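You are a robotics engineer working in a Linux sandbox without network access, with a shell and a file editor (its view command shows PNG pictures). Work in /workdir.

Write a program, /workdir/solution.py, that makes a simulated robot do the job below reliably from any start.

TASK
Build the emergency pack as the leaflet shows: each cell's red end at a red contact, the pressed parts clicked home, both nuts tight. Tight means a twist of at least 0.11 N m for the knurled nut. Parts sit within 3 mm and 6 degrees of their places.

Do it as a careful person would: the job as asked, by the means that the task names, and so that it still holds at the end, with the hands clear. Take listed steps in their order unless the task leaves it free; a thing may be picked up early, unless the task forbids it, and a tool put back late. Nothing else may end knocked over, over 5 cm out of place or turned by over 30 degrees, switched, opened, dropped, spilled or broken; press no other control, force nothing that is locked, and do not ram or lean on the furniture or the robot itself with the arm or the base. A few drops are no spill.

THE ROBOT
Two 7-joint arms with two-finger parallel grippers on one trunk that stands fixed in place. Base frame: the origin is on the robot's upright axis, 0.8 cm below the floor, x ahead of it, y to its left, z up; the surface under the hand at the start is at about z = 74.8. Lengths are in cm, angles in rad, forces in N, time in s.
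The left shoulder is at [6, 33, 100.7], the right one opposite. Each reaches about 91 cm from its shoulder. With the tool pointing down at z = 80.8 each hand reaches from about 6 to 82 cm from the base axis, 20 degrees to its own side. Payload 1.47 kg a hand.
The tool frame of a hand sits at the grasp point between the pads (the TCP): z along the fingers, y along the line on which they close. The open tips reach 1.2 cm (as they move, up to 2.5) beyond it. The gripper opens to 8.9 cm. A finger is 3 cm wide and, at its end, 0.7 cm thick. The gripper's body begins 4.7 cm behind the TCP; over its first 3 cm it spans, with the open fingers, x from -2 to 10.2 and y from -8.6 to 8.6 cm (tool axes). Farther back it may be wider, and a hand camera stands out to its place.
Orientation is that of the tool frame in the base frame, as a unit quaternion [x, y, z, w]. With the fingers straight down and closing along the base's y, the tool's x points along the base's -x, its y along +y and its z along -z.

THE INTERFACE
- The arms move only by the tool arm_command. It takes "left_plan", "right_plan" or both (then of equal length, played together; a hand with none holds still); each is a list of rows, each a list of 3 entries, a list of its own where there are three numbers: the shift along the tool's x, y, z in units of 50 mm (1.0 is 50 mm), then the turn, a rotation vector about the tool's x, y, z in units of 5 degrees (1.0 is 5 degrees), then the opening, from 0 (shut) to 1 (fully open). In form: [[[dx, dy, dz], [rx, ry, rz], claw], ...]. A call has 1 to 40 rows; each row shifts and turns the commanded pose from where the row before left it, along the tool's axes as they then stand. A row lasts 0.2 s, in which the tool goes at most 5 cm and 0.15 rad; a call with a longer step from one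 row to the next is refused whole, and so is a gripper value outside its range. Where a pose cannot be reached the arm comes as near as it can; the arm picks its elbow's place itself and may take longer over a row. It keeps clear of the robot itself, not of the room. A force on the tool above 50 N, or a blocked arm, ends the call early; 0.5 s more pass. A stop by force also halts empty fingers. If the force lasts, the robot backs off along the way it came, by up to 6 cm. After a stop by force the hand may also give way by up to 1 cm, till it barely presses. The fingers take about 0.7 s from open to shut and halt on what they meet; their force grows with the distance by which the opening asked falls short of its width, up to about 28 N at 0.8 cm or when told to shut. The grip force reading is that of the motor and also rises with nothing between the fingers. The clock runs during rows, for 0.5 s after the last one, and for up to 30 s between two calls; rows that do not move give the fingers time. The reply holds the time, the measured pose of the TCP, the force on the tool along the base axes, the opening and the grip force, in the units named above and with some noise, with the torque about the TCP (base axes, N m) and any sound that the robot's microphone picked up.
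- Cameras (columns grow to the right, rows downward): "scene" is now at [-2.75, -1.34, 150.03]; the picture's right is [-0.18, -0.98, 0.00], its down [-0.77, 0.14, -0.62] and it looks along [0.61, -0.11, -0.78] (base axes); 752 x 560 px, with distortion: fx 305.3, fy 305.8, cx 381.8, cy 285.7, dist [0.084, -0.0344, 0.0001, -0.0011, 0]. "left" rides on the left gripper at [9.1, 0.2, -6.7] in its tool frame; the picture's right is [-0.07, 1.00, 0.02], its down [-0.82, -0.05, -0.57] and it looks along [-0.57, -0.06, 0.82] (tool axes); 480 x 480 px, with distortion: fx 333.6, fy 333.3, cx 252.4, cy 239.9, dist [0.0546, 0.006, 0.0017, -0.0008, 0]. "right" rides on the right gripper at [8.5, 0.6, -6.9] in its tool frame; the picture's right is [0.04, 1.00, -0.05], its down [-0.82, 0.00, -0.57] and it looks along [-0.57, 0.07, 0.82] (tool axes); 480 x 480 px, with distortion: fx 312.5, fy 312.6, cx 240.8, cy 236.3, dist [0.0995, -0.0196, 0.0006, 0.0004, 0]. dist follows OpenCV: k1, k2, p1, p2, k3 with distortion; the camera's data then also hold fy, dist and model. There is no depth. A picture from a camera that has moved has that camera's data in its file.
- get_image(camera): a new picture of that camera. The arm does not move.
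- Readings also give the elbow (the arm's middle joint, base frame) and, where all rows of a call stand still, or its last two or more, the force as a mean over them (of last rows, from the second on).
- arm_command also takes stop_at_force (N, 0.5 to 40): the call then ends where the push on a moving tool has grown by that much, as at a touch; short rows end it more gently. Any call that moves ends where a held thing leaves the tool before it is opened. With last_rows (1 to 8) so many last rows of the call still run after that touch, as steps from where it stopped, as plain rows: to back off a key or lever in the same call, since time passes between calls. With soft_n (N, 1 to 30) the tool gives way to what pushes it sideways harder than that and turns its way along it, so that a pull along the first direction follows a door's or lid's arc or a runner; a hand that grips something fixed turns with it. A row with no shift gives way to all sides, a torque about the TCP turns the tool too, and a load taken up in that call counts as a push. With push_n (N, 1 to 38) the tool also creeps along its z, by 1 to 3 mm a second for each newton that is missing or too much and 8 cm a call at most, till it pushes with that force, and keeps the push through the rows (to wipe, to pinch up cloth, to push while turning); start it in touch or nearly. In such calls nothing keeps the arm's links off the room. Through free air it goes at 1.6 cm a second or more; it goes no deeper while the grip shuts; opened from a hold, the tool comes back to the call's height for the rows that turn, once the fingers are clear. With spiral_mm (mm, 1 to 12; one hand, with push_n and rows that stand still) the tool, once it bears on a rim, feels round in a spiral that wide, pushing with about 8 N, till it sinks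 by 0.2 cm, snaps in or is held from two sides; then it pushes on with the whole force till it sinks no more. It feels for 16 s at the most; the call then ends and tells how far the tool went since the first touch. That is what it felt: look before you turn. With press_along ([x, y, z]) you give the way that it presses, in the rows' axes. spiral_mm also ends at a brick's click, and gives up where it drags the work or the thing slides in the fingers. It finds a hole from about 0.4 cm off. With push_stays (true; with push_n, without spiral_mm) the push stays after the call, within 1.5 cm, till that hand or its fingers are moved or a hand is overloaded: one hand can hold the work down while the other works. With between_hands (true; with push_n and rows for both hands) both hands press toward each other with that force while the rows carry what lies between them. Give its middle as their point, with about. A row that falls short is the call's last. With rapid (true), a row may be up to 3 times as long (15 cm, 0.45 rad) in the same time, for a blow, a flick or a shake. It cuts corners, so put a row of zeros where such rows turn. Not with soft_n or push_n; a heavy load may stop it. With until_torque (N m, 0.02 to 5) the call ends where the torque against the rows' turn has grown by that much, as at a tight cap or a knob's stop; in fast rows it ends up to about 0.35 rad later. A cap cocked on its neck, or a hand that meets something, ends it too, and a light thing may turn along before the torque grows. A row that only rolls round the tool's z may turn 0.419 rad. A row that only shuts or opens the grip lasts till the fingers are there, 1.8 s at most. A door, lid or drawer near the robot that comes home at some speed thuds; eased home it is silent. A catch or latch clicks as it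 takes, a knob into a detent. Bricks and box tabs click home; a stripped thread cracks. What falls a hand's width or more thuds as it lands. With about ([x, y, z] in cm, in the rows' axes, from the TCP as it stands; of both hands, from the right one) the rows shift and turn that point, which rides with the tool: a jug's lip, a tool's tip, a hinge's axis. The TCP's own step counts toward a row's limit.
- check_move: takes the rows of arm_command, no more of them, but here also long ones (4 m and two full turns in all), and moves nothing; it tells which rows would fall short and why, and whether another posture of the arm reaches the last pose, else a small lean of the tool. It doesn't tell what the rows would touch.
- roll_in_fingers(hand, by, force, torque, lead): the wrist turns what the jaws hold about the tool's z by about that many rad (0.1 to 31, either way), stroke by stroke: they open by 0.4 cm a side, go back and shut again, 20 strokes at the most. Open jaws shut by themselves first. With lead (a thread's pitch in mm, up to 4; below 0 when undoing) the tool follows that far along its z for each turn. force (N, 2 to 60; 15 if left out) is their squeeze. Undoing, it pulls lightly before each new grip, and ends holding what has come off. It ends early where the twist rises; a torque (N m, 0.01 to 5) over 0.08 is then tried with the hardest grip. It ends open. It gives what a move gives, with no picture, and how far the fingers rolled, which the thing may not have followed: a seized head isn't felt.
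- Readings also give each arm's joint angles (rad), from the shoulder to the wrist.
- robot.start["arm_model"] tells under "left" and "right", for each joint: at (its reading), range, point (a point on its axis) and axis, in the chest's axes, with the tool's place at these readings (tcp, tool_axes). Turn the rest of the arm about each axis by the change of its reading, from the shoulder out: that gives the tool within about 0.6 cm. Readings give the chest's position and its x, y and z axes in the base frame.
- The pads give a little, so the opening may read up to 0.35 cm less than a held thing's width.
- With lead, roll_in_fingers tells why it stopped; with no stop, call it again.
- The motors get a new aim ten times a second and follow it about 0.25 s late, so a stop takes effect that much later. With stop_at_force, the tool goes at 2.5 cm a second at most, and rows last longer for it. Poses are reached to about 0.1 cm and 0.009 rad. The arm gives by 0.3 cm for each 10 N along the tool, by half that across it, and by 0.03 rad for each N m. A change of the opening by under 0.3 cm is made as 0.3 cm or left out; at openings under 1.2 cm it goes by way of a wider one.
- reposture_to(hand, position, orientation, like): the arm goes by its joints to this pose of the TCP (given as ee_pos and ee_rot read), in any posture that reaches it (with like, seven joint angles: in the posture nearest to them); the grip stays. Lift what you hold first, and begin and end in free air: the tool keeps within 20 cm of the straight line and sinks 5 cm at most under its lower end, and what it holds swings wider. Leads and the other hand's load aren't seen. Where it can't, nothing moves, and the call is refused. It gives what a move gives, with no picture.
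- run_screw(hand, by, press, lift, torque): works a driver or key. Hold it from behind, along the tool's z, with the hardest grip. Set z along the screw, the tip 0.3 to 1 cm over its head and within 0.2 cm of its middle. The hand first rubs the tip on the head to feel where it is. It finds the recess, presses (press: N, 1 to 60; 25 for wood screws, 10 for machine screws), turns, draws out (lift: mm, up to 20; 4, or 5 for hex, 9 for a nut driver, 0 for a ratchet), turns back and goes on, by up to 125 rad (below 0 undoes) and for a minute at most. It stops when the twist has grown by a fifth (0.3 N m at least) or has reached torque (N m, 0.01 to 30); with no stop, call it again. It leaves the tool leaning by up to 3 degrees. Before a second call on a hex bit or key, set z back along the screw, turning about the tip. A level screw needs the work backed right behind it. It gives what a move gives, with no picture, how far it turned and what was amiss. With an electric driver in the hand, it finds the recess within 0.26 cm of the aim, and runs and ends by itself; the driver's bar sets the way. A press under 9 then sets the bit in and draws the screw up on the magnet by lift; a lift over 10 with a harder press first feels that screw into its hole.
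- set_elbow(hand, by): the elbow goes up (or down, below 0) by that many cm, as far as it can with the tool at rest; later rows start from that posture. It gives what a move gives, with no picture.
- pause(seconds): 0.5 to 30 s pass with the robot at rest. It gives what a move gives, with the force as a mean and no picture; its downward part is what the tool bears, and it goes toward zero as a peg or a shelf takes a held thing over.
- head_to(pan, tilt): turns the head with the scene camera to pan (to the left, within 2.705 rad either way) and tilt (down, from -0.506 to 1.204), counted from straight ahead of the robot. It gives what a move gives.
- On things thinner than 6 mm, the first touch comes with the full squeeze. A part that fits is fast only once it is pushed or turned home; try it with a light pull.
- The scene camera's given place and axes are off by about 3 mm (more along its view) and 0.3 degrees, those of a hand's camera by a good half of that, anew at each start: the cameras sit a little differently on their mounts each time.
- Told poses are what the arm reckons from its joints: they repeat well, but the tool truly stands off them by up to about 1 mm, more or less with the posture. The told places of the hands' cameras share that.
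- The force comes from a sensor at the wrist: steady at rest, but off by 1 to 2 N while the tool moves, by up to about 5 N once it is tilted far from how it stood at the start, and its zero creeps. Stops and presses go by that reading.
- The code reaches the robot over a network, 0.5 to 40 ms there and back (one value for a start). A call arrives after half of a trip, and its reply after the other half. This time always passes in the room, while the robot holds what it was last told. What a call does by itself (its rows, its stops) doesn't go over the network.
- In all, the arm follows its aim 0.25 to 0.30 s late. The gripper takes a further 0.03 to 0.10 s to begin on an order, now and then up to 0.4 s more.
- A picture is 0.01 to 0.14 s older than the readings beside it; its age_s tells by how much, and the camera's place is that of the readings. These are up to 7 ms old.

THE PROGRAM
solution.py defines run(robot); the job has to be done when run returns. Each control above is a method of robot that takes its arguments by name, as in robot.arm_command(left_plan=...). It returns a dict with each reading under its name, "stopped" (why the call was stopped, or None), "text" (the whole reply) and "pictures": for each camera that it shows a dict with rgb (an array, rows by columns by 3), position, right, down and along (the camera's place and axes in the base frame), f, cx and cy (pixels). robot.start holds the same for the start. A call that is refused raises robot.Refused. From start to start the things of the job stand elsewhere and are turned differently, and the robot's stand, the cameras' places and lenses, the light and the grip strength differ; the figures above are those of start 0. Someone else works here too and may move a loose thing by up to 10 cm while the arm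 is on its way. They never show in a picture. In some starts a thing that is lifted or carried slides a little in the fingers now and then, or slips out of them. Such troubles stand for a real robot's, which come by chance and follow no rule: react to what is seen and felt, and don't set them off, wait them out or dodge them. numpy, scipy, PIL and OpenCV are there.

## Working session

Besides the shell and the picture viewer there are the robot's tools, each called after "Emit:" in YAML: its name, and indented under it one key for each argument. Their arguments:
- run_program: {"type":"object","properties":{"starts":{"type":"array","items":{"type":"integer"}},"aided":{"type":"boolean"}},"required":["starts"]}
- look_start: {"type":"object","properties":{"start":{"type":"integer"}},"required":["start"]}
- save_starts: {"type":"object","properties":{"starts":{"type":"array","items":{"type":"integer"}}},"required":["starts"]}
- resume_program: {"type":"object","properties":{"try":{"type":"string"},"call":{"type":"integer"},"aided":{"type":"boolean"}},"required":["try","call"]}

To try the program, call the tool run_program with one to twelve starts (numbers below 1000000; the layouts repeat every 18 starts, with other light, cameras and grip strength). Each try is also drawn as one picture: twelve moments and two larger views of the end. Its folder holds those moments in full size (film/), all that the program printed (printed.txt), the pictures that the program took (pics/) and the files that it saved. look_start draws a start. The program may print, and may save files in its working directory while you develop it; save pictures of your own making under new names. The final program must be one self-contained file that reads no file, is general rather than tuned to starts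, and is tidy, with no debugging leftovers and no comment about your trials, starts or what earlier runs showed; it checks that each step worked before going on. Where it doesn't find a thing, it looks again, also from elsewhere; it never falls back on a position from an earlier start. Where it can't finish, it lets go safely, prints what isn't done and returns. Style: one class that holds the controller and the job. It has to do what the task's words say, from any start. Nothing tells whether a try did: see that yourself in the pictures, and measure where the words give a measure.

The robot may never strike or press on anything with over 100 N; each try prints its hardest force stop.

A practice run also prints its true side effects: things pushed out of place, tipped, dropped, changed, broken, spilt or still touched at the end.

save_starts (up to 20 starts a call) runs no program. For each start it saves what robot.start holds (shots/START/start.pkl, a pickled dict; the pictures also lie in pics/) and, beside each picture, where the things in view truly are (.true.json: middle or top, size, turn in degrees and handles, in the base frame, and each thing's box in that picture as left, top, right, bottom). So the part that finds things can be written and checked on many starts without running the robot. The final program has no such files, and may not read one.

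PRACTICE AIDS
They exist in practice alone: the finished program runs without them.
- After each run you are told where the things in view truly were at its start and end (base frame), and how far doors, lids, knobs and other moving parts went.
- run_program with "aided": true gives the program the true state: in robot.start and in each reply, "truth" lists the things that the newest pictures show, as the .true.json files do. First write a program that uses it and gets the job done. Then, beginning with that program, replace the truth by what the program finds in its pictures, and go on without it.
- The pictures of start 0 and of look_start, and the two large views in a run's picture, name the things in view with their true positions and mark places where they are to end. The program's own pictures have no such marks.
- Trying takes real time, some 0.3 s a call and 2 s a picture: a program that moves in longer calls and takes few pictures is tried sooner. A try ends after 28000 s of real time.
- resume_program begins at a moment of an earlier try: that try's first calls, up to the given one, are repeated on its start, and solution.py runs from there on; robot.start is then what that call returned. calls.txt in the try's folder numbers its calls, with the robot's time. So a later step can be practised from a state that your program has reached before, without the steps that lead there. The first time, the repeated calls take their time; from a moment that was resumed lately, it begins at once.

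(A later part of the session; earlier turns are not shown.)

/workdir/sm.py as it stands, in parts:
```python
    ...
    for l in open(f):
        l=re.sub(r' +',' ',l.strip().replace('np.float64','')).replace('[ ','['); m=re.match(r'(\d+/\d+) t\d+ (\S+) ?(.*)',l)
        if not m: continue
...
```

Emit:
run_program:
  starts: [0,1,3,5,12,44]
  aided: true

```text
start 0: the program ran to its end; ended at 1694 s after 951 calls; force stops 0; side effects: none; picture: runs/033_start0/film.png
truly, at the start (base frame, cm): end cover middle [36.6, -40.0, 76.0], turned 171.0 degrees; end cover middle [49.8, 28.3, 76.0], turned -6.0 degrees; charger board middle [48.9, -27.2, 75.6], turned -105.0 degrees; plug-in fuse middle [64.1, -24.9, 75.3], turned 14.0 degrees; battery cell middle [64.0, 28.4, 76.2], turned 6.0 degrees; battery cell middle [75.6, 28.3, 75.7], turned 1.0 degrees; mains terminal middle [51.6, 17.6, 75.5], turned -76.0 degrees; lamp terminal middle [49.6, -6.0, 75.5], turned -167.0 degrees; long hood middle [70.7, 3.3, 76.6], turned 83.0 degrees; test button middle [57.7, -44.7, 75.4], turned -125.0 degrees; knurled nut middle [75.0, -37.0, 75.9], turned -26.0 degrees; knurled nut middle [49.1, -13.7, 75.9], turned 131.0 degrees; pack chassis middle [58.8, -6.9, 77.4], turned -91.0 degrees
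truly, at the end (base frame, cm): end cover middle [58.7, -20.8, 77.1], turned -89.0 degrees; end cover middle [59.0, 7.0, 77.1], turned 90.0 degrees; long hood middle [58.8, -6.8, 77.7], turned 89.0 degrees; test button middle [58.8, -6.8, 79.5], turned -55.0 degrees; knurled nut middle [58.7, -21.7, 79.4], turned -24.0 degrees; knurled nut middle [59.0, 8.1, 79.4], turned 75.0 degrees
12

start 1: the program ran to its end; ended at 1895 s after 1041 calls; force stops 0; side effects: none; picture: runs/033_start1/film.png
truly, at the start (base frame, cm): end cover middle [57.5, -24.3, 74.6], turned 59.0 degrees; end cover middle [69.1, -32.7, 74.6], turned 102.0 degrees; charger board middle [59.6, 31.1, 74.2], turned 153.0 degrees; plug-in fuse middle [65.9, 28.1, 73.9], turned -124.0 degrees; battery cell middle [69.2, 38.8, 74.8], turned -67.0 degrees; battery cell middle [90.7, 31.2, 74.3], turned 33.0 degrees; mains terminal middle [75.4, -13.9, 74.1], turned -123.0 degrees; lamp terminal middle [75.7, -5.0, 74.1], turned 99.0 degrees; long hood middle [73.7, 12.4, 75.2], turned -94.0 degrees; test button middle [52.4, 3.0, 74.0], turned 132.0 degrees; knurled nut middle [35.6, -14.4, 74.5], turned -132.0 degrees; knurled nut middle [72.3, -21.3, 74.5], turned -176.0 degrees; pack chassis middle [62.9, 4.0, 76.0], turned -95.0 degrees
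truly, at the end (base frame, cm): end cover middle [64.0, 17.9, 75.7], turned 85.0 degrees; end cover middle [61.6, -9.8, 75.7], turned -95.0 degrees; long hood middle [62.8, 4.0, 76.3], turned 85.0 degrees; test button middle [62.8, 4.0, 78.1], turned 166.0 degrees; knurled nut middle [64.1, 18.8, 78.0], turned -123.0 degrees; knurled nut middle [61.5, -10.8, 78.0], turned 165.0 degrees
12

start 3: the program ran to its end; ended at 1900 s after 1252 calls; force stops 0; side effects: ep end1 on the floor; picture: runs/033_start3/film.png
truly, at the start (base frame, cm): end cover middle [57.7, -9.6, 74.9], turned 48.0 degrees; end cover middle [54.6, 7.8, 74.9], turned 87.0 degrees; charger board middle [82.6, 31.9, 74.5], turned -89.0 degrees; plug-in fuse middle [71.9, 36.3, 74.2], turned -152.0 degrees; battery cell middle [66.7, 34.0, 74.6], turned -176.0 degrees; battery cell middle [88.2, 41.0, 74.6], turned 49.0 degrees; mains terminal middle [70.8, -24.2, 74.4], turned -28.0 degrees; lamp terminal middle [66.0, 54.9, 74.4], turned -44.0 degrees; long hood middle [56.3, 26.5, 75.5], turned -82.0 degrees; test button middle [68.4, -12.7, 74.3], turned -26.0 degrees; knurled nut middle [79.9, 7.4, 74.8], turned 90.0 degrees; knurled nut middle [74.5, -14.5, 74.8], turned 107.0 degrees; pack chassis middle [67.3, 11.7, 76.3], turned -84.0 degrees
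truly, at the end (base frame, cm): end cover middle [65.9, 25.6, 76.0], turned 96.0 degrees; lamp terminal middle [68.5, -1.0, 75.8], turned -86.0 degrees; long hood middle [67.3, 11.7, 76.6], turned -84.0 degrees; test button middle [67.3, 11.7, 78.4], turned 23.0 degrees; knurled nut middle [79.9, 7.4, 74.8], turned 90.0 degrees; knurled nut middle [74.5, -14.5, 74.8], turned 107.0 degrees
9

start 5: the program ran to its end; ended at 2759 s after 1578 calls; force stops 0; side effects: none; picture: runs/033_start5/film.png
truly, at the start (base frame, cm): end cover middle [48.4, -21.6, 75.9], turned -95.0 degrees; end cover middle [61.1, -43.3, 75.9], turned -126.0 degrees; charger board middle [46.9, 16.3, 75.5], turned 136.0 degrees; plug-in fuse middle [66.9, -31.6, 75.2], turned 36.0 degrees; battery cell middle [54.4, 24.7, 75.5], turned -142.0 degrees; battery cell middle [64.2, 22.4, 75.5], turned 118.0 degrees; mains terminal middle [74.8, 20.4, 75.4], turned 84.0 degrees; lamp terminal middle [82.0, -32.9, 75.4], turned -63.0 degrees; long hood middle [69.7, 1.2, 76.5], turned -92.0 degrees; test button middle [80.0, 14.2, 75.3], turned -79.0 degrees; knurled nut middle [75.1, -13.1, 75.8], turned 59.0 degrees; knurled nut middle [71.7, -27.7, 75.8], turned -6.0 degrees; pack chassis middle [62.2, -4.4, 77.3], turned -95.0 degrees
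truly, at the end (base frame, cm): end cover middle [63.4, 9.5, 77.0], turned 85.0 degrees; end cover middle [60.9, -18.3, 77.0], turned -95.0 degrees; long hood middle [62.1, -4.4, 77.6], turned 85.0 degrees; test button middle [62.1, -4.4, 79.4], turned -93.0 degrees; knurled nut middle [63.5, 10.5, 79.3], turned 68.0 degrees; knurled nut middle [60.8, -19.2, 79.3], turned -41.0 degrees
12

start 12: the program ran to its end; ended at 2136 s after 1141 calls; force stops 0; side effects: none; picture: runs/033_start12/film.png
truly, at the start (base frame, cm): end cover middle [34.5, -15.4, 75.2], turned 143.0 degrees; end cover middle [46.6, -15.7, 75.2], turned 69.0 degrees; charger board middle [64.9, 37.4, 74.8], turned 27.0 degrees; plug-in fuse middle [88.6, 26.2, 74.5], turned 160.0 degrees; battery cell middle [63.9, 28.5, 74.9], turned -69.0 degrees; battery cell middle [78.1, 13.9, 74.9], turned -98.0 degrees; mains terminal middle [49.3, 0.2, 74.7], turned -128.0 degrees; lamp terminal middle [67.2, -38.9, 74.7], turned 119.0 degrees; long hood middle [73.9, -14.1, 75.8], turned 81.0 degrees; test button middle [58.2, -35.3, 74.6], turned -141.0 degrees; knurled nut middle [52.7, -6.0, 75.1], turned -10.0 degrees; knurled nut middle [76.4, -46.9, 75.1], turned -73.0 degrees; pack chassis middle [62.5, -8.5, 76.6], turned -97.0 degrees
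truly, at the end (base frame, cm): end cover middle [64.2, 5.3, 76.3], turned 84.0 degrees; end cover middle [60.9, -22.3, 76.3], turned -97.0 degrees; long hood middle [62.5, -8.6, 76.9], turned 83.0 degrees; test button middle [62.5, -8.6, 78.7], turned -100.0 degrees; knurled nut middle [64.3, 6.2, 78.6], turned 0.0 degrees; knurled nut middle [60.7, -23.3, 78.6], turned -112.0 degrees
12

start 44: the program ran to its end; ended at 2330 s after 1286 calls; force stops 0; side effects: none; picture: runs/033_start44/film.png
truly, at the start (base frame, cm): end cover middle [51.5, -19.0, 76.0], turned -68.0 degrees; end cover middle [65.1, -41.5, 76.0], turned -48.0 degrees; charger board middle [52.0, 12.8, 75.6], turned 120.0 degrees; plug-in fuse middle [70.4, 38.0, 75.3], turned 86.0 degrees; battery cell middle [64.6, 26.4, 75.7], turned -72.0 degrees; battery cell middle [84.6, 30.0, 75.7], turned -80.0 degrees; mains terminal middle [55.9, 31.5, 75.5], turned 92.0 degrees; lamp terminal middle [68.0, -32.6, 75.5], turned -176.0 degrees; long hood middle [73.8, 7.2, 76.6], turned -81.0 degrees; test button middle [76.5, -10.9, 75.4], turned -101.0 degrees; knurled nut middle [73.9, -14.8, 75.9], turned 123.0 degrees; knurled nut middle [69.9, -29.1, 75.9], turned 36.0 degrees; pack chassis middle [64.2, -2.7, 77.4], turned -92.0 degrees
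truly, at the end (base frame, cm): end cover middle [64.7, 11.2, 77.1], turned 87.0 degrees; end cover middle [63.6, -16.6, 77.1], turned -93.0 degrees; long hood middle [64.2, -2.7, 77.7], turned -92.0 degrees; test button middle [64.2, -2.7, 79.5], turned -77.0 degrees; knurled nut middle [64.8, 12.1, 79.4], turned 140.0 degrees; knurled nut middle [63.6, -17.6, 79.4], turned 18.0 degrees
12
```

```bash
cd /workdir && for s in 0 1 3 5 12 44; do echo == $s; grep -hE "TROUBLE|insitu .* False|RELAY|^[a-z].*fast, but" runs/033_start$s/log.txt | grep -vE " d$|on purpose" | cut -c1-150 | head -24; done; echo; cat runs/033_start*/log.txt | grep " weight " | awk '{n=$4; w=$NF; c[n]++; s[n]+=w; if(w>m[n])m[n]=w} END{for(k in c)print k,c[k],s[k]/c[k],m[k]}'
```

```text
== 0
449/71 t643  insitu hood False (-0.03,0.32,0.00 yaw -0.1 tilt 0.0) sup 0.45 err [-8.54 -0.05  1.85] tyaw 80.0 ttilt 162
490/79 t718  RELAY right [-0.  0.  1.] 3.0
507/79 t745  RELAYED 4.6
543/84 t797  insitu hood False (0.19,-0.23,-0.01 yaw -0.1 tilt 0.0) sup 0.49 err [13.56 -1.55  1.85] tyaw -81.0 ttilt 162
582/92 t858  RELAY right [-0.  0.  1.] 3.0
602/92 t890  RELAYED 4.6
799/124 t1157 TROUBLE nut no hand can take it where it lies
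807/125 t1192  insitu nut False (-0.17,-0.17,0.00 yaw -0.0 tilt 0.0) sup 0.17 err [17.38 22.45  4.27] tyaw 52.0 ttilt 90
== 1
356/57 t527  insitu mains terminal False (-0.01,-0.00,0.00 yaw 1.7 tilt 0.0) sup 0.38 err [-0.35  1.48  0.25] tyaw -52.0 ttilt 67
389/65 t583 TROUBLE mains terminal it is not where it was seen
395/66 t593  insitu mains terminal False (-0.19,0.13,0.00 yaw 0.8 tilt 0.0) sup 0.52 err [-0.35  1.48  0.25] tyaw -52.0 ttilt 67
606/99 t913  insitu hood False (-0.20,0.38,-0.00 yaw 0.0 tilt 0.0) sup 0.50 err [ 8.05 -2.71  1.85] tyaw -84.0 ttilt 162
643/107 t984  RELAY left [-0.  0.  1.] 3.0
660/107 t1012  RELAYED 4.59
698/112 t1068  insitu hood False (-0.18,-0.23,0.01 yaw -0.2 tilt 0.0) sup 0.26 err [-0.55 -1.61 -1.75] tyaw 83.0 ttilt 1
== 3
474/75 t680  insitu hood False (0.23,-0.34,-0.05 yaw -0.1 tilt 0.0) sup 0.55 err [4.   5.16 1.22] tyaw -70.0 ttilt 34
540/88 t812  insitu hood False (0.15,0.37,-0.01 yaw -0.0 tilt 0.0) sup 0.49 err [13.1  -1.74  1.92] tyaw -74.0 ttilt 162
577/96 t884  RELAY left [-0.  0.  1.] 3.0
594/96 t911  RELAYED 4.59
782/128 t1186 TROUBLE cover it is not where it was seen
787/129 t1199  insitu cover False (0.09,0.31,-0.00 yaw 0.0 tilt 0.0) sup 0.35 err [ 8.2  35.22  1.11] tyaw 48.0 ttilt 0
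813/135 t1230 TROUBLE cover it is not to be seen on the bench
817/136 t1247  insitu cover False (0.17,-0.27,-0.02 yaw -0.1 tilt 0.0) sup 0.42 err [ 8.2  35.22  1.11] tyaw 48.0 ttilt 0
907/156 t1370 TROUBLE cover it is not to be seen on the bench
915/157 t1390  insitu cover False (0.22,0.24,-0.01 yaw 0.2 tilt 0.0) sup 0.43 err [  2.71 -27.66   0.01] tyaw 96.0 ttilt 0
937/163 t1415 TROUBLE cover it is not to be seen on the bench
945/164 t1435  insitu cover False (0.21,-0.24,-0.00 yaw -0.0 tilt 0.0) sup 0.42 err [  2.71 -27.66   0.01] tyaw 96.0 ttilt 0
968/170 t1461 TROUBLE cover it is not to be seen on the bench
976/171 t1480  insitu cover False (0.21,-0.25,0.00 yaw -0.0 tilt 0.0) sup 0.42 err [  2.71 -27.66   0.01] tyaw 96.0 ttilt 0
998/177 t1505 TROUBLE cover it is not to be seen on the bench
1006/178 t1523  insitu cover False (0.22,-0.28,0.00 yaw -0.0 tilt 0.0) sup 0.40 err [  2.71 -27.66   0.01] tyaw 96.0 ttilt 0
1029/184 t1550 TROUBLE cover it is not to be seen on the bench
1037/185 t1571  insitu cover False (0.21,0.25,-0.01 yaw 0.1 tilt 0.0) sup 0.42 err [  2.71 -27.66   0.01] tyaw 96.0 ttilt 0
1059/191 t1596 TROUBLE cover it is not to be seen on the bench
1067/192 t1615  insitu cover False (0.22,-0.25,-0.00 yaw 0.1 tilt 0.0) sup 0.40 err [  2.71 -27.66   0.01] tyaw 96.0 ttilt 0
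1089/198 t1639 TROUBLE cover it is not to be seen on the bench
1097/199 t1660  insitu cover False (0.19,0.26,-0.01 yaw 0.2 tilt 0.0) sup 0.39 err [  2.71 -27.66   0.01] tyaw 96.0 ttilt 0
1119/205 t1687 TROUBLE cover it is not to be seen on the bench
1127/206 t1708  insitu cover False (0.22,0.21,-0.01 yaw 0.2 tilt 0.0) sup 0.41 err [  2.71 -27.66   0.01] tyaw 96.0 ttilt 0
== 5
162/29 t249  insitu fuse False (-0.05,-0.07,0.00 yaw -1.3 tilt 0.0) sup 0.95 err [ 0.05  0.06 -0.02] tyaw -97.0 ttilt 0
216/41 t334 TROUBLE fuse it is stuck where it lies
220/42 t337  insitu fuse False (-0.07,-0.14,0.00 yaw -0.8 tilt 0.0) sup 0.94 err [ 0.15 -0.04 -0.02] tyaw -97.0 ttilt 0
331/61 t505 TROUBLE cell the chassis is not seen where it was
359/66 t546 TROUBLE cell the chassis is not seen where it was
402/73 t610  insitu cell False (0.32,-0.24,-0.00 yaw -1.9 tilt 0.0) sup 0.63 err [0.28 0.4  0.4 ] tyaw -98.0 ttilt 12
442/81 t679 TROUBLE cell it is stuck where it lies
505/82 t765 TROUBLE cell in seat it did not click home
561/96 t848 TROUBLE cell it is not where it was seen
mains terminal: it is fast, but not clearly seen in its seat
813/131 t1202  insitu hood False (-0.11,-0.25,0.00 yaw 0.3 tilt 0.0) sup 0.52 err [13.65  2.32  1.23] tyaw -90.0 ttilt 90
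851/139 t1264  RELAY right [-0.  0.  1.] 3.0
867/139 t1289  RELAYED 4.6
907/144 t1347  insitu hood False (0.30,-0.26,0.01 yaw -0.3 tilt 0.0) sup 0.23 err [-2.35  1.62  1.23] tyaw 114.0 ttilt 20
937/152 t1407 TROUBLE hood it is not where it was seen
946/153 t1439  insitu hood False (0.29,-0.25,0.01 yaw -0.4 tilt 0.0) sup 0.24 err [-2.35  1.62  1.23] tyaw 114.0 ttilt 20
983/163 t1532 TROUBLE hood it is not where it was seen
992/164 t1568  insitu hood False (0.24,-0.26,0.00 yaw -0.4 tilt 0.0) sup 0.23 err [-2.35  1.62  1.23] tyaw 114.0 ttilt 20
1022/172 t1628 TROUBLE hood it is not where it was seen
1028/173 t1654  insitu hood False (-0.26,-0.26,-0.00 yaw 0.3 tilt 0.0) sup 0.26 err [-2.35  1.62  1.23] tyaw 114.0 ttilt 20
1279/214 t2030  insitu cover False (0.13,-0.01,0.04 yaw -0.1 tilt 0.0) sup 0.56 err [-0.01  0.02  0.01] tyaw -96.0 ttilt 0
1395/240 t2208 TROUBLE cover it does not come to lie so that it can be mounted
== 12
183/30 t297 TROUBLE cell it slipped out of the fingers
191/31 t311  insitu cell False (-0.13,0.01,0.00 yaw 0.5 tilt 0.0) sup 0.26 err [ 15.52 -19.31   2.04] tyaw -86.0 ttilt 177
407/70 t612  insitu lamp terminal False (-0.04,-0.02,-0.00 yaw 2.4 tilt 0.0) sup 0.41 err [14.08 -1.36  1.49] tyaw -62.0 ttilt 0
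515/89 t776  insitu hood False (-0.24,0.25,-0.00 yaw -0.2 tilt 0.0) sup 0.52 err [-1.3   0.14  0.18] tyaw 85.0 ttilt 18
596/106 t949  insitu hood False (-0.18,0.26,0.01 yaw -0.2 tilt 0.0) sup 0.50 err [-14.2    0.04   1.88] tyaw 84.0 ttilt 162
633/114 t1012  RELAY right [-0.  0.  1.] 3.0
637/114 t1018 TROUBLE hood it slipped out of the fingers
642/115 t1026  insitu hood False (-0.16,0.02,-0.02 yaw 0.1 tilt 0.0) sup 0.43 err [ 1.9  -4.96  1.88] tyaw 57.0 ttilt 159
680/123 t1120  RELAY right [-0.71  0.   -0.71] 3.0
699/123 t1152  RELAYED 4.6
744/130 t1216  insitu hood False (-0.06,-0.34,0.18 yaw 0.5 tilt 0.2) sup 0.83 err [ 0.3  -0.06 -0.01] tyaw 84.0 ttilt 6
781/138 t1305 TROUBLE hood the fingers did not close on it
947/167 t1548  insitu cover False (0.16,0.04,0.04 yaw 0.0 tilt 0.0) sup 0.52 err [ 0.03  0.02 -0.02] tyaw -97.0 ttilt 0
== 44
235/36 t356 TROUBLE cell it slipped out of the fingers
243/37 t367  insitu cell False (0.25,0.15,0.00 yaw -0.5 tilt 0.0) sup 0.34 err [16.76 -3.16  2.23] tyaw -90.0 ttilt 8
280/46 t424 TROUBLE cell it slipped out of the fingers
285/47 t432  insitu cell False (0.22,0.25,-0.00 yaw 0.3 tilt 0.0) sup 0.30 err [16.76 -3.16  2.23] tyaw -90.0 ttilt 8
534/89 t776 TROUBLE hood it slipped out of the fingers
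539/90 t781  insitu hood False (0.08,-0.25,0.01 yaw 0.0 tilt 0.0) sup 0.48 err [-9.49 -9.86  1.26] tyaw -84.0 ttilt 0
614/103 t894  insitu hood False (-0.30,-0.26,0.01 yaw -0.2 tilt 0.0) sup 0.30 err [-4.49  2.84  1.26] tyaw -95.0 ttilt 24
701/120 t1077  insitu hood False (-0.21,-0.32,-0.01 yaw -0.1 tilt 0.0) sup 0.55 err [11.41 -2.26  1.96] tyaw -111.0 ttilt 162
742/128 t1158  RELAY right [-0.71  0.   -0.71] 3.0
749/128 t1168 TROUBLE hood it slipped out of the fingers
754/129 t1176  insitu hood False (-0.35,-0.27,-0.01 yaw -0.3 tilt 0.0) sup 0.52 err [36.91 -5.16  6.66] tyaw -176.0 ttilt 93
807/143 t1331  RELAY left [-0.71  0.    0.71] -8.0
821/143 t1354 TROUBLE hood the other hand did not get hold of it
849/147 t1395  RELAY left [ 0.71  0.   -0.71] -8.0
862/147 t1417  RELAYED 4.63
1067/180 t1701  insitu cover False (0.14,-0.10,0.01 yaw 0.2 tilt 0.0) sup 0.54 err [0.03 0.07 0.05] tyaw -92.0 ttilt 0
1125/194 t1799 TROUBLE cover it is not where it was seen
1129/195 t1807  insitu cover False (0.15,-0.07,0.02 yaw 0.3 tilt 0.0) sup 0.54 err [0.03 0.07 0.05] tyaw -92.0 ttilt 0
1162/203 t1855 TROUBLE cover it is not where it was seen

mains 11 0.163636 0.3
nut 13 0.0538462 0.2
cell 25 0.672 5.2
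board 7 0.2 0.3
hood 36 0.655556 1.3
lamp 11 0.0454545 0.3
cover 17 0.241176 0.6
button 9 0.177778 0.6
fuse 18 0.283333 1.9
```

```bash
cd /workdir && awk '/seat button/{f=1} f' runs/033_start3/log.txt | sed 's/np.float64//g; s/  */ /g' | cut -c1-200 | head -60
```

```text
749/120 t1135 seat button True (-0.00,-0.02,-0.01 yaw -0.2 tilt 0.0) sup 0.95 err [-0.04 0.09 0.02] tyaw 23.0 ttilt 0
771/124 t1164 OFF left (-0.01,0.10,0.19 yaw 0.2 tilt 0.4) [ 0.48 0.8 0.06 0.63 -0.04 1.72 0.52]
776/126 t1168 parts cover0.91[58. -9.] cover0.45[58. -9.] nut0.94[80. 8.] nut0.91[ 74. -14.]
782/128 t1186 inspect cover left (57.60,-9.47,73.73 yaw 47.7 tilt 0.0) d 0.0 sc [-0.42] err [-0.1 0.13 0.02] tyaw 48.0 ttilt 0
782/128 t1186 TROUBLE cover it is not where it was seen
cover: it is not where it was seen
787/129 t1199 insitu cover False (0.09,0.31,-0.00 yaw 0.0 tilt 0.0) sup 0.35 err [ 8.2 35.22 1.11] tyaw 48.0 ttilt 0
813/135 t1230 parts nut0.90[ 74. -14.] nut0.92[80. 7.]
813/135 t1230 TROUBLE cover it is not to be seen on the bench
cover: it is not to be seen on the bench
817/136 t1247 insitu cover False (0.17,-0.27,-0.02 yaw -0.1 tilt 0.0) sup 0.42 err [ 8.2 35.22 1.11] tyaw 48.0 ttilt 0
842/142 t1278 parts cover0.91[58. -9.] nut0.91[ 74. -14.] nut0.91[80. 7.]
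848/144 t1294 inspect cover left (57.63,-9.52,73.74 yaw 48.0 tilt 0.0) d 0.1 sc [0.97] err [-0.07 0.08 0.03] tyaw 48.0 ttilt 0
851/144 t1302 take left mount gape 1.8 w 4.59/4.60 g 27.2 off [0. 0. 0.07] [ 1.24 -0.04 0.98 -1.59]
852/145 t1302 held cover first [ 0.03 -0.01 0.03] [-0.1 -0.7 0.1] sup 0.95 err [0.03 0.09 0.02] tyaw 48.0 ttilt 0
853/145 t1303 weight cover 0.3
861/147 t1313 pack left moved (0.01,0.00,-0.00 yaw -0.0 tilt 0.0) sup 0.76
861/147 t1313 held cover second [-0. 0. -0.] [-0. 0.4 -0. ] sup 0.90 err [-0.04 0.04 0.12] tyaw 96.0 ttilt 0
865/148 t1318 SEATDROP cover [(array([-0.01, 0. , 1.18]), 0)]
865/148 t1318 TROUBLE cover d
cover: d
868/149 t1320 insitu cover True (0.09,0.04,-0.03 yaw 0.2 tilt 0.1) sup 0.62 err [-0. 0.01 0.01] tyaw 96.0 ttilt 0
871/149 t1327 take left mount gape 1 w 4.59/4.60 g 27.6 off [0.04 0. 0.15] [ 1.64 0.16 0.83 -1.45]
872/149 t1328 touch 0.35 above aim [-0.5 -0.4 0.2]
877/149 t1334 press NOCLICK peak [-0.1 0.7 6.1] z [-0.03 -0.03 -0.03 -0.03] end [-0.4 -0.6 0.4] n 6
880/150 t1337 seat cover True (0.16,0.00,0.04 yaw 0.2 tilt 0.0) sup 0.55 err [-0. 0.01 0.01] tyaw 96.0 ttilt 0
907/156 t1370 parts nut0.90[ 74. -14.] nut0.91[80. 8.]
907/156 t1370 TROUBLE cover it is not to be seen on the bench
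cover: it is not to be seen on the bench
915/157 t1390 insitu cover False (0.22,0.24,-0.01 yaw 0.2 tilt 0.0) sup 0.43 err [ 2.71 -27.66 0.01] tyaw 96.0 ttilt 0
937/163 t1415 parts nut0.91[ 74. -14.] nut0.90[80. 7.]
937/163 t1415 TROUBLE cover it is not to be seen on the bench
cover: it is not to be seen on the bench
945/164 t1435 insitu cover False (0.21,-0.24,-0.00 yaw -0.0 tilt 0.0) sup 0.42 err [ 2.71 -27.66 0.01] tyaw 96.0 ttilt 0
968/170 t1461 parts nut0.92[80. 8.] nut0.89[ 74. -14.]
968/170 t1461 TROUBLE cover it is not to be seen on the bench
cover: it is not to be seen on the bench
976/171 t1480 insitu cover False (0.21,-0.25,0.00 yaw -0.0 tilt 0.0) sup 0.42 err [ 2.71 -27.66 0.01] tyaw 96.0 ttilt 0
998/177 t1505 parts nut0.92[80. 7.] nut0.89[ 74. -14.]
998/177 t1505 TROUBLE cover it is not to be seen on the bench
cover: it is not to be seen on the bench
1006/178 t1523 insitu cover False (0.22,-0.28,0.00 yaw -0.0 tilt 0.0) sup 0.40 err [ 2.71 -27.66 0.01] tyaw 96.0 ttilt 0
1029/184 t1550 parts nut0.91[80. 8.] nut0.89[ 74. -14.]
1029/184 t1550 TROUBLE cover it is not to be seen on the bench
cover: it is not to be seen on the bench
1037/185 t1571 insitu cover False (0.21,0.25,-0.01 yaw 0.1 tilt 0.0) sup 0.42 err [ 2.71 -27.66 0.01] tyaw 96.0 ttilt 0
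1059/191 t1596 parts nut0.91[ 74. -14.] nut0.87[80. 7.]
1059/191 t1596 TROUBLE cover it is not to be seen on the bench
cover: it is not to be seen on the bench
1067/192 t1615 insitu cover False (0.22,-0.25,-0.00 yaw 0.1 tilt 0.0) sup 0.40 err [ 2.71 -27.66 0.01] tyaw 96.0 ttilt 0
1089/198 t1639 parts nut0.91[ 74. -14.] nut0.90[80. 7.]
1089/198 t1639 TROUBLE cover it is not to be seen on the bench
cover: it is not to be seen on the bench
1097/199 t1660 insitu cover False (0.19,0.26,-0.01 yaw 0.2 tilt 0.0) sup 0.39 err [ 2.71 -27.66 0.01] tyaw 96.0 ttilt 0
1119/205 t1687 parts nut0.93[80. 8.] nut0.91[ 74. -14.]
1119/205 t1687 TROUBLE cover it is not to be seen on the bench
cover: it is not to be seen on the bench
1127/206 t1708 insitu cover False (0.22,0.21,-0.01 yaw 0.2 tilt 0.0) sup 0.41 err [ 2.71 -27.66 0.01] tyaw 96.0 ttilt 0
1149/212 t1735 parts nut0.90[ 74. -14.] nut0.89[80. 8.]
1149/212 t1735 TROUBLE cover it is not to be seen on the bench
```

```bash
cd /workdir && awk '/seat lamp/{f=1} /seat button/{f=0} f' runs/033_start3/log.txt | sed 's/np.float64//g; s/  */ /g' | cut -c1-220 | head -70
```

```text
446/70 t643 seat lamp terminal True (-0.07,0.09,-0.01 yaw -1.2 tilt 0.0) sup 0.85 err [-0.05 -0.08 0.02] tyaw -86.0 ttilt 0
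457/72 t658 inspect hood left (56.30,26.63,73.72 yaw 97.6 tilt 0.0) d 0.0 sc [0.97] err [-0. 0.13 0.01] tyaw -82.0 ttilt 0
460/72 t666 take left mount gape 1.8 w 4.59/4.60 g 27.6 off [-0.02 0. 0.09] [ 2.1 -0.01 0.62 -1.31]
461/73 t666 held hood first [ 0.04 -0. 0.03] [-0. 0.1 -0.3] sup 0.90 err [ 0.05 0.07 -0.02] tyaw -82.0 ttilt 0
462/73 t667 weight hood 0.7
471/74 t678 DROP hood [(array([ 4.74, -4.48, 2.68]), 34)]
471/74 t678 TROUBLE hood dropped on purpose
hood: dropped on purpose
474/75 t680 insitu hood False (0.23,-0.34,-0.05 yaw -0.1 tilt 0.0) sup 0.55 err [4. 5.16 1.22] tyaw -70.0 ttilt 34
500/81 t714 parts hood0.95[64. 7.] cover0.92[58. -9.] cover0.90[55. 8.] butto0.91[ 68. -13.] nut0.92[80. 8.] nut0.90[ 74. -14.]
506/83 t749 inspect hood left (64.33,6.84,75.53 yaw 110.2 tilt 34.3) d 0.2 sc [0.95] err [0.22 0.1 0.04] tyaw -70.0 ttilt 34
509/83 t769 take left move [ 0. -10. 0. 0.] roll 0 to (46.58,-2.44,73.72 yaw 90.0 tilt 0.0) gape 1.8 w 4.59/4.60 g 28.0 off [-0.02 0. 0.05] [ 1.75 -0.89 0.68 0.13]
510/83 t770 weight hood 0.6
517/83 t782 touch 0.83 above aim [-0.5 0.2 0. ]
524/85 t789 inspect hood left (46.61,-2.53,73.72 yaw 89.7 tilt 0.1) d 0.1 sc [0.96] err [0.01 0.08 0.01] tyaw -90.0 ttilt 0
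527/85 t797 take left mount gape 1.8 w 4.59/4.60 g 27.8 off [0.05 0. 0.1 ] [ 1.94 -0.25 0.7 -0.69]
528/86 t797 held hood first [ 0.02 -0. 0.02] [ 0. -0. 0.1] sup 0.90 err [ 0.01 0.07 -0.02] tyaw -90.0 ttilt 0
529/86 t798 weight hood 0.3
536/86 t809 | heard: thud [-0.5 -0.2 -0.4] w 5.61 z 88.86
537/87 t809 DROP hood [(array([ -3.02, -12.86, 1.18]), 162)]
537/87 t809 TROUBLE hood dropped on purpose
hood: dropped on purpose
540/88 t812 insitu hood False (0.15,0.37,-0.01 yaw -0.0 tilt 0.0) sup 0.49 err [13.1 -1.74 1.92] tyaw -74.0 ttilt 162
566/94 t843 parts hood0.89[55. 14.] cover0.90[58. -9.] butto0.89[ 68. -13.] nut0.92[ 74. -14.] nut0.92[80. 7.]
572/96 t862 inspect hood left (54.73,13.60,77.23 yaw -74.2 tilt 161.9) d 0.1 sc [0.92] err [0.08 0.07 0.64] tyaw -74.0 ttilt 162
575/96 t881 take left move [ 0. 0. -0.17 0. ] roll 0 to (46.29,0.55,77.42 yaw -120.0 tilt 180.0) gape 1.8 w 4.59/4.57 g 27.9 off [0.06 0. 0.08] [1.82 0.17 1.03 1.99]
576/96 t882 weight hood 0.7
577/96 t884 RELAY left [-0. 0. 1.] 3.0
589/96 t903 both 4.65 [0.2 0.8 0.4] [-1.1 -1. -1.1]
594/96 t911 RELAYED 4.59
602/96 t926 touch 0.67 above aim [0.3 0.5 0.9]
615/98 t944 inspect hood left (43.74,-2.55,73.72 yaw -150.6 tilt 0.1) d 0.2 sc [0.91] err [-0.06 0.05 0. ] tyaw -151.0 ttilt 0
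618/98 t951 take left mount gape 1.8 w 4.59/4.60 g 27.6 off [0.05 0. 0.1 ] [ 2.05 -0.02 0.64 1.29]
619/99 t951 held hood first [ 0.02 -0.01 0.02] [ 0. -0.3 -0.1] sup 0.87 err [-0.16 -0.01 -0.03] tyaw -151.0 ttilt 0
620/99 t952 weight hood 1.0
630/101 t963 pack left moved (-0.17,0.01,0.00 yaw -0.2 tilt 0.0) sup 0.57
630/101 t963 held hood second [0.01 0. 0. ] [ 0. -0. 0.] sup 0.86 err [-0.01 -0.1 -0.03] tyaw -84.0 ttilt 0
634/102 t967 SEATDROP hood [(array([0.14, 0. , 1.88]), 0)]
634/102 t967 TROUBLE hood d
hood: d
637/103 t969 insitu hood True (0.05,0.01,-0.01 yaw 0.2 tilt 0.0) sup 0.89 err [-0.01 0.14 0.02] tyaw -84.0 ttilt 0
640/103 t976 take left mount gape 1 w 4.59/4.60 g 27.3 off [-0.01 0. 0.13] [1.38 0.18 0.95 1.9 ]
641/103 t978 touch 0.37 above aim [-0.4 -0.2 -0.2]
647/103 t985 | heard: snap [ 1. -0.4 12.3] w 4.59 z 78.34
648/103 t986 press click peak [ 1. -0.4 12.3] z [0.07 0.05 0.01 0.01] end [-0.4 -0.3 -0.2] n 8
651/104 t989 seat hood True (0.04,-0.03,-0.02 yaw 0.1 tilt 0.0) sup 0.92 err [-0.01 0.14 0.02] tyaw -84.0 ttilt 0
679/110 t1023 parts cover0.90[58. -9.] butto0.90[ 68. -13.] nut0.92[80. 8.] nut0.90[ 74. -14.]
689/112 t1049 inspect button right (68.32,-12.72,73.72 yaw -177.7 tilt 0.0) d 0.2 sc [0.98] err [-0.08 -0.02 0.02] tyaw -26.0 ttilt 0
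692/112 t1056 take right move [45. 0. 0. 0.] roll 0 to (46.24,0.79,73.72 yaw -165.0 tilt 0.0) gape 1.8 w 1.59/2.26 g 28.1 off [0.01 0. 0.06] [ 1.33 -0.02 0.93 -0.5 ]
693/112 t1057 weight button 0.2
700/112 t1071 touch 0.80 above aim [0.4 0.7 0.7]
713/114 t1087 inspect button left (46.29,0.94,73.72 yaw -0.6 tilt 0.0) d 0.2 sc [0.96] err [-0.01 0.04 0.02] tyaw -14.0 ttilt 0
716/114 t1094 take left mount gape 1.8 w 1.59/1.60 g 28.0 off [ 0.01 -0. 0.02] [ 2.06 0.01 0.62 -1.44]
717/115 t1094 held button first [ 0.01 -0.01 0.01] [-0. 4. 0.] sup 0.81 err [-0.01 0.06 0.02] tyaw -14.0 ttilt 0
718/115 t1096 weight button 0.3
726/117 t1104 pack left moved (0.04,-0.03,0.00 yaw 0.2 tilt 0.0) sup 0.81
726/117 t1104 held button second [-0. -0.01 -0. ] [ 0. 1. -0.] sup 0.81 err [-0.03 0.06 0.02] tyaw 22.0 ttilt 0
730/118 t1109 SEATDROP button [(array([0.09, 0.04, 0.68]), 0)]
730/118 t1109 TROUBLE button d
button: d
735/119 t1116 insitu button True (-0.04,-0.02,-0.00 yaw -0.3 tilt 0.0) sup 0.91 err [-0.04 0.09 0.02] tyaw 22.0 ttilt 0
738/119 t1123 take left mount gape 1 w 1.59/1.60 g 28.0 off [0. 0. 0.06] [ 1.38 -0. 0.98 2. ]
739/119 t1124 touch 0.44 above aim [-0.4 -0.1 0.4]
745/119 t1131 | heard: snap [ 1. -0.1 11.6] w 1.59 z 80.52
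746/119 t1132 press click peak [ 1. -0.1 11.6] z [ 0.07 0.06 -0.04 -0.04] end [-0.4 -0.2 2.4] n 8
```

```bash
cd /workdir && awk '/SEATDROP fuse/{f=1} /seat mains/{print; f=0} f' runs/033_start5/log.txt | sed 's/np.float64//g; s/  */ /g' | grep -v "^[a-z]" | cut -c1-200 | head -90
```

```text
154/28 t237 SEATDROP fuse [(array([ 0.07, -0.05, 0.82]), 0)]
154/28 t237 TROUBLE fuse d
162/29 t249 insitu fuse False (-0.05,-0.07,0.00 yaw -1.3 tilt 0.0) sup 0.95 err [ 0.05 0.06 -0.02] tyaw -97.0 ttilt 0
188/35 t278 parts hood0.88[70. 1.] cover0.97[ 48. -22.] cover0.92[ 61. -43.] cell0.80[54. 25.] cell0.79[64. 22.] mains0.97[75. 20.] fuse0.57[63. 1.] butto0.93[80. 14.] lamp 0.91[ 82. -33.] nut0.94[ 75
194/37 t299 inspect fuse left (62.80,0.39,76.18 yaw 82.0 tilt 25.4) d 0.9 sc [0.6] err [-0.13 -0.45 -0.56] tyaw -97.0 ttilt 0
202/39 t311 inspect fuse left (63.09,1.26,76.23 yaw 83.0 tilt 0.0) d 0.9 sc [0.59] err [-0.01 0.16 -0.17] tyaw -97.0 ttilt 0
209/41 t320 inspect fuse left (63.02,1.68,76.47 yaw -98.2 tilt 18.7) d 0.5 sc [0.65] err [-0.04 0.34 -0.16] tyaw -97.0 ttilt 0
212/41 t329 take left move [180. 34. 0. 0.] roll 0 to (46.33,-2.84,74.73 yaw -150.0 tilt 0.0) gape 1.8 w 2.05/2.00 g 27.6 off [-0.04 0. -0.09] [ 1.33 0.36 1. -1.46]
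213/41 t330 OFF left (-0.15,-0.04,0.18 yaw 0.3 tilt 0.2) [ 0.43 0.84 -0.01 1.33 0.36 1. -1.45]
213/41 t330 weight fuse 1.9
216/41 t334 TROUBLE fuse it is stuck where it lies
219/41 t337 OFF left (-0.19,-0.02,0.10 yaw -0.1 tilt 0.2) [ 0.62 0.73 -0.18 1.27 0.13 1.15 -1.23]
220/42 t337 insitu fuse False (-0.07,-0.14,0.00 yaw -0.8 tilt 0.0) sup 0.94 err [ 0.15 -0.04 -0.02] tyaw -97.0 ttilt 0
246/48 t371 parts hood0.83[70. 1.] cover0.99[ 61. -43.] cover0.97[ 48. -22.] cell0.79[64. 22.] cell0.78[54. 25.] mains0.97[75. 20.] fuse0.62[63. 1.] butto0.96[80. 14.] lamp 0.91[ 82. -33.] nut0.93[ 75
252/50 t392 inspect fuse left (63.07,1.65,76.34 yaw 83.1 tilt 15.7) d 0.9 sc [0.65] err [ 0.04 0.25 -0.2 ] tyaw -97.0 ttilt 0
255/50 t401 OFF left (-0.02,-0.01,-0.21 yaw 0.1 tilt 0.0) [ 0.41 0.79 0.1 1.41 0.04 0.9 -1.23]
255/50 t401 take left move [ 0. 22. 0. 0.] roll 0 to (46.56,0.09,74.73 yaw 60.0 tilt 0.0) gape 1.8 w 2.05/2.00 g 27.9 off [-0.02 0. -0.21] [ 1.41 0.04 0.9 -1.23]
256/50 t403 weight fuse 1.3
263/50 t416 touch 0.72 above aim [-0.3 0.1 0.6]
272/52 t426 inspect fuse left (46.38,-0.18,74.73 yaw 60.8 tilt 0.0) d 0.3 sc [0.91] err [-0.02 0.12 0.03] tyaw -119.0 ttilt 0
275/52 t433 take left mount gape 1.8 w 2.00/2.00 g 28.0 off [-0.01 -0. 0.06] [ 2.03 -0.02 0.66 -1.38]
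276/53 t433 held fuse first [0. 0. 0.] [-0. 5.5 0. ] sup 0.57 err [0.07 0.02 0.05] tyaw -119.0 ttilt 0
277/53 t434 weight fuse 0.2
285/55 t442 pack left moved (-0.04,-0.16,0.01 yaw -0.0 tilt 0.0) sup 0.46
285/55 t442 held fuse second [-0. -0. -0.] [ 0. 0.4 -0. ] sup 0.60 err [-0.03 0.12 0.06] tyaw -96.0 ttilt 0
296/55 t462 insert fuse [0.86 0.83 0.85 0.36]
296/55 t462 spot [-0.05 -0.09] [-0.05 -0.09] [-0.1 0.01 -0.9 ] left 1
307/55 t475 | heard: snap [ 1.6 -1.1 21.5] w 2.05 z 79.77
308/55 t477 press click peak [ 1.6 -1.1 21.5] z [0.27 0.25 0.09 0.1 ] end [-0.3 0. 1.1] n 13
311/56 t480 seat fuse True (-0.16,-0.20,0.01 yaw -2.3 tilt 0.0) sup 0.73 err [ 0.4 0.02 -0.01] tyaw -95.0 ttilt 7
318/58 t488 inspect cell left (54.45,24.66,74.73 yaw -141.6 tilt 0.0) d 0.0 sc [0.75] err [0.11 0. 0.03] tyaw -142.0 ttilt 0
321/58 t495 take left mount gape 1.8 w 1.75/1.80 g 28.0 off [-0.03 0. 0.06] [2.16 0.03 0.6 0.82]
322/59 t495 held cell first [ 0.02 -0.01 0.02] [ 0. -0.1 0.1] sup 0.77 err [0.1 0.02 0.03] tyaw -142.0 ttilt 0
323/59 t496 weight cell 1.2
331/61 t505 TROUBLE cell the chassis is not seen where it was
338/61 t520 touch 0.81 above aim [-0.1 0.3 0.5]
346/63 t528 inspect cell left (54.45,24.66,74.73 yaw -141.5 tilt 0.0) d 0.0 sc [0.76] err [0.11 0.01 0.03] tyaw -142.0 ttilt 0
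349/63 t535 take left mount gape 1.8 w 1.75/1.80 g 27.4 off [-0.03 0. 0.14] [ 2.16 -0.02 0.6 0.85]
350/64 t535 held cell first [ 0.02 -0. 0.02] [ 0. -0.3 0. ] sup 0.79 err [ 0.13 -0.01 0.03] tyaw -142.0 ttilt 0
351/64 t536 weight cell 0.3
353/64 t539 OFF left (0.00,-0.04,0.21 yaw 0.2 tilt 0.1) [ 0.14 0.2 0.03 2.14 -0.01 0.81 0.84]
356/64 t544 OFF left (-0.03,-0.06,0.19 yaw 0.0 tilt 0.1) [ 0.61 0.61 0.03 1.58 -0.02 0.95 2.12]
358/65 t546 OFF left (0.03,0.00,0.20 yaw 0.0 tilt 0.1) [ 0.57 0.85 0.01 1.19 -0.01 1.09 2.06]
359/66 t546 TROUBLE cell the chassis is not seen where it was
366/66 t560 touch 0.81 above aim [-1.5 0.1 1.2]
376/68 t573 inspect cell left (54.48,24.68,74.73 yaw -141.4 tilt 0.0) d 0.0 sc [0.79] err [0.04 0.13 0.03] tyaw -141.0 ttilt 0
379/68 t580 take left mount gape 1.8 w 1.75/1.80 g 27.3 off [0.03 0. 0.11] [ 2.15 -0.03 0.61 -2.28]
380/69 t580 held cell first [ 0.04 -0. 0.05] [ 0. 0.6 -0. ] sup 0.79 err [0.13 0.18 0.07] tyaw -142.0 ttilt 0
381/69 t581 weight cell 0.4
389/71 t591 pack left moved (-0.22,0.04,0.00 yaw -0.1 tilt 0.0) sup 0.33
389/71 t591 held cell second [-0. 0. -0.] [-0. -0.1 -0.1] sup 0.73 err [-0.01 0.12 0.11] tyaw -95.0 ttilt 0
393/72 t595 SEATDROP cell [(array([ 0.35, -0.25, 1.75]), 12), (array([-26.15, -0.48, -0.75]), 0)]
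393/72 t595 TROUBLE cell d
402/73 t610 insitu cell False (0.32,-0.24,-0.00 yaw -1.9 tilt 0.0) sup 0.63 err [0.28 0.4 0.4 ] tyaw -98.0 ttilt 12
425/79 t637 parts hood0.86[70. 1.] cover0.99[ 61. -43.] cover0.97[ 48. -22.] cell0.84[64. 22.] cell0.58[62. -4.] mains0.96[75. 20.] butto0.96[80. 14.] lamp 0.94[ 81. -33.] nut0.93[ 75. -13.] nut0.93[ 
435/81 t665 inspect cell right (61.97,-4.29,76.51 yaw -97.8 tilt 8.6) d 0.4 sc [0.59] err [ 0.01 -0.1 -0.27] tyaw -98.0 ttilt 12
438/81 t674 take right move [ 0. 22. 0. 0.] roll 0 to (46.50,0.42,74.73 yaw -90.0 tilt 0.0) gape 1.8 w 1.93/1.80 g 27.4 off [ 0.06 -0. -0.04] [ 1.77 0.27 0.56 -1.25]
439/81 t675 weight cell 5.2
440/81 t676 OFF right (0.09,0.12,-0.16 yaw -0.0 tilt 0.3) [ 0.4 0.62 0.05 1.77 0.27 0.56 -1.23]
442/81 t679 TROUBLE cell it is stuck where it lies
448/82 t687 insitu cell True (0.21,-0.06,-0.01 yaw -0.2 tilt 0.0) sup 0.55 err [0.08 0.4 0.5 ] tyaw -96.0 ttilt 16
451/82 t694 take right mount gape 1 w 1.80/1.80 g 27.6 off [-0. 0. 0.08] [1.48 0.02 0.92 2.14]
452/82 t696 touch 0.32 above aim [-0.4 0. 1.2]
475/82 t724 press NOCLICK peak [-1.3 -0.7 41.5] z [-0.27 -0.27 -0.27 -0.24] end [-0.4 -0.1 1.3] n 24
483/82 t738 touch 1.37 above aim [-0.3 -0.1 1.4]
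504/82 t763 press NOCLICK peak [-0.8 -1.1 40.3] z [0.81 0.81 0.81 0.89] end [ 0.1 -2.8 3.2] n 22
505/82 t765 TROUBLE cell in seat it did not click home
528/88 t790 parts hood0.85[70. 1.] cover0.82[ 61. -43.] cover0.97[ 48. -22.] cell0.81[64. 22.] cell0.60[62. -4.] mains0.97[75. 20.] butto0.96[80. 14.] lamp 0.91[ 82. -33.] nut0.94[ 75. -13.] nut0.90[ 
538/90 t818 inspect cell right (62.23,-4.15,76.23 yaw -96.9 tilt 0.0) d 1.6 sc [0.6] err [-0.06 -0.08 -0.07] tyaw -98.0 ttilt 12
545/92 t825 inspect cell right (62.31,-2.53,77.21 yaw 82.7 tilt 16.8) d 1.9 sc [0.59] err [0.17 1.21 0.26] tyaw -98.0 ttilt 12
553/94 t837 inspect cell right (62.66,-3.84,77.11 yaw -97.9 tilt 22.8) d 1.4 sc [0.74] err [0.05 0.08 0.09] tyaw -98.0 ttilt 12
561/96 t848 inspect cell right (62.66,-3.84,77.11 yaw -97.9 tilt 22.8) d 0.0 sc [-0.56] err [0.05 0.08 0.09] tyaw -98.0 ttilt 12
561/96 t848 TROUBLE cell it is not where it was seen
570/97 t864 insitu cell True (-0.19,0.09,-0.01 yaw -1.1 tilt 0.0) sup 0.56 err [-0.12 0.4 0.5 ] tyaw -98.0 ttilt 12
573/97 t871 take left mount gape 1 w 1.75/1.80 g 28.1 off [-0.02 0. 0.06] [ 1.21 -0.02 1.04 -1.1 ]
574/97 t872 touch 0.44 above aim [-0.4 -0.2 0.1]
587/97 t887 | heard: snap [ 3.4 -1.4 17.8] w 1.75 z 78.77
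588/97 t889 press click peak [-0.4 0.7 24.8] z [ 0.45 0.44 -0.22 -0.22] end [-1.1 1.5 1.3] n 15
591/98 t892 seat cell True (0.20,-0.02,0.03 yaw 0.1 tilt 0.0) sup 0.62 err [-0.02 0.4 -0.15] tyaw -96.0 ttilt 3
598/100 t899 inspect cell left (64.21,22.43,74.73 yaw 118.3 tilt 0.0) d 0.0 sc [0.69] err [ 0.05 -0.03 0.03] tyaw 118.0 ttilt 0
601/100 t907 take left move [0. 0. 0. 0.] roll 0 to (46.50,0.42,74.73 yaw 90.0 tilt 0.0) gape 1.8 w 1.75/1.80 g 27.9 off [0.03 0. 0.11] [ 1.7 -0. 0.79 -0.9 ]
602/100 t908 weight cell 0.7
609/100 t922 touch 0.80 above aim [-0.6 0. 0.3]
622/102 t939 inspect cell right (46.51,0.35,74.73 yaw 90.2 tilt 0.0) d 0.1 sc [0.81] err [ 0.01 -0.12 0.03] tyaw 90.0 ttilt 0
625/102 t946 take right mount gape 1.8 w 1.75/1.80 g 27.8 off [-0.01 0. 0.04] [ 2.02 -0.02 0.66 -0.87]
626/103 t946 held cell first [ 0.03 -0. 0.03] [ 0. 0.8 -0. ] sup 0.84 err [ 0. -0.08 0.02] tyaw 90.0 ttilt 0
627/103 t947 weight cell 0.2
635/105 t959 pack right moved (0.25,0.06,-0.00 yaw -0.2 tilt 0.0) sup 0.40
635/105 t959 held cell second [0. 0. 0.] [ 0. -0. -0.] sup 0.78 err [0.05 0. 0.09] tyaw -95.0 ttilt 0
639/106 t963 SEATDROP cell [(array([-7.13, -0.01, 1.15]), 3), (array([0.1 , 0. , 1.65]), 4)]
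```

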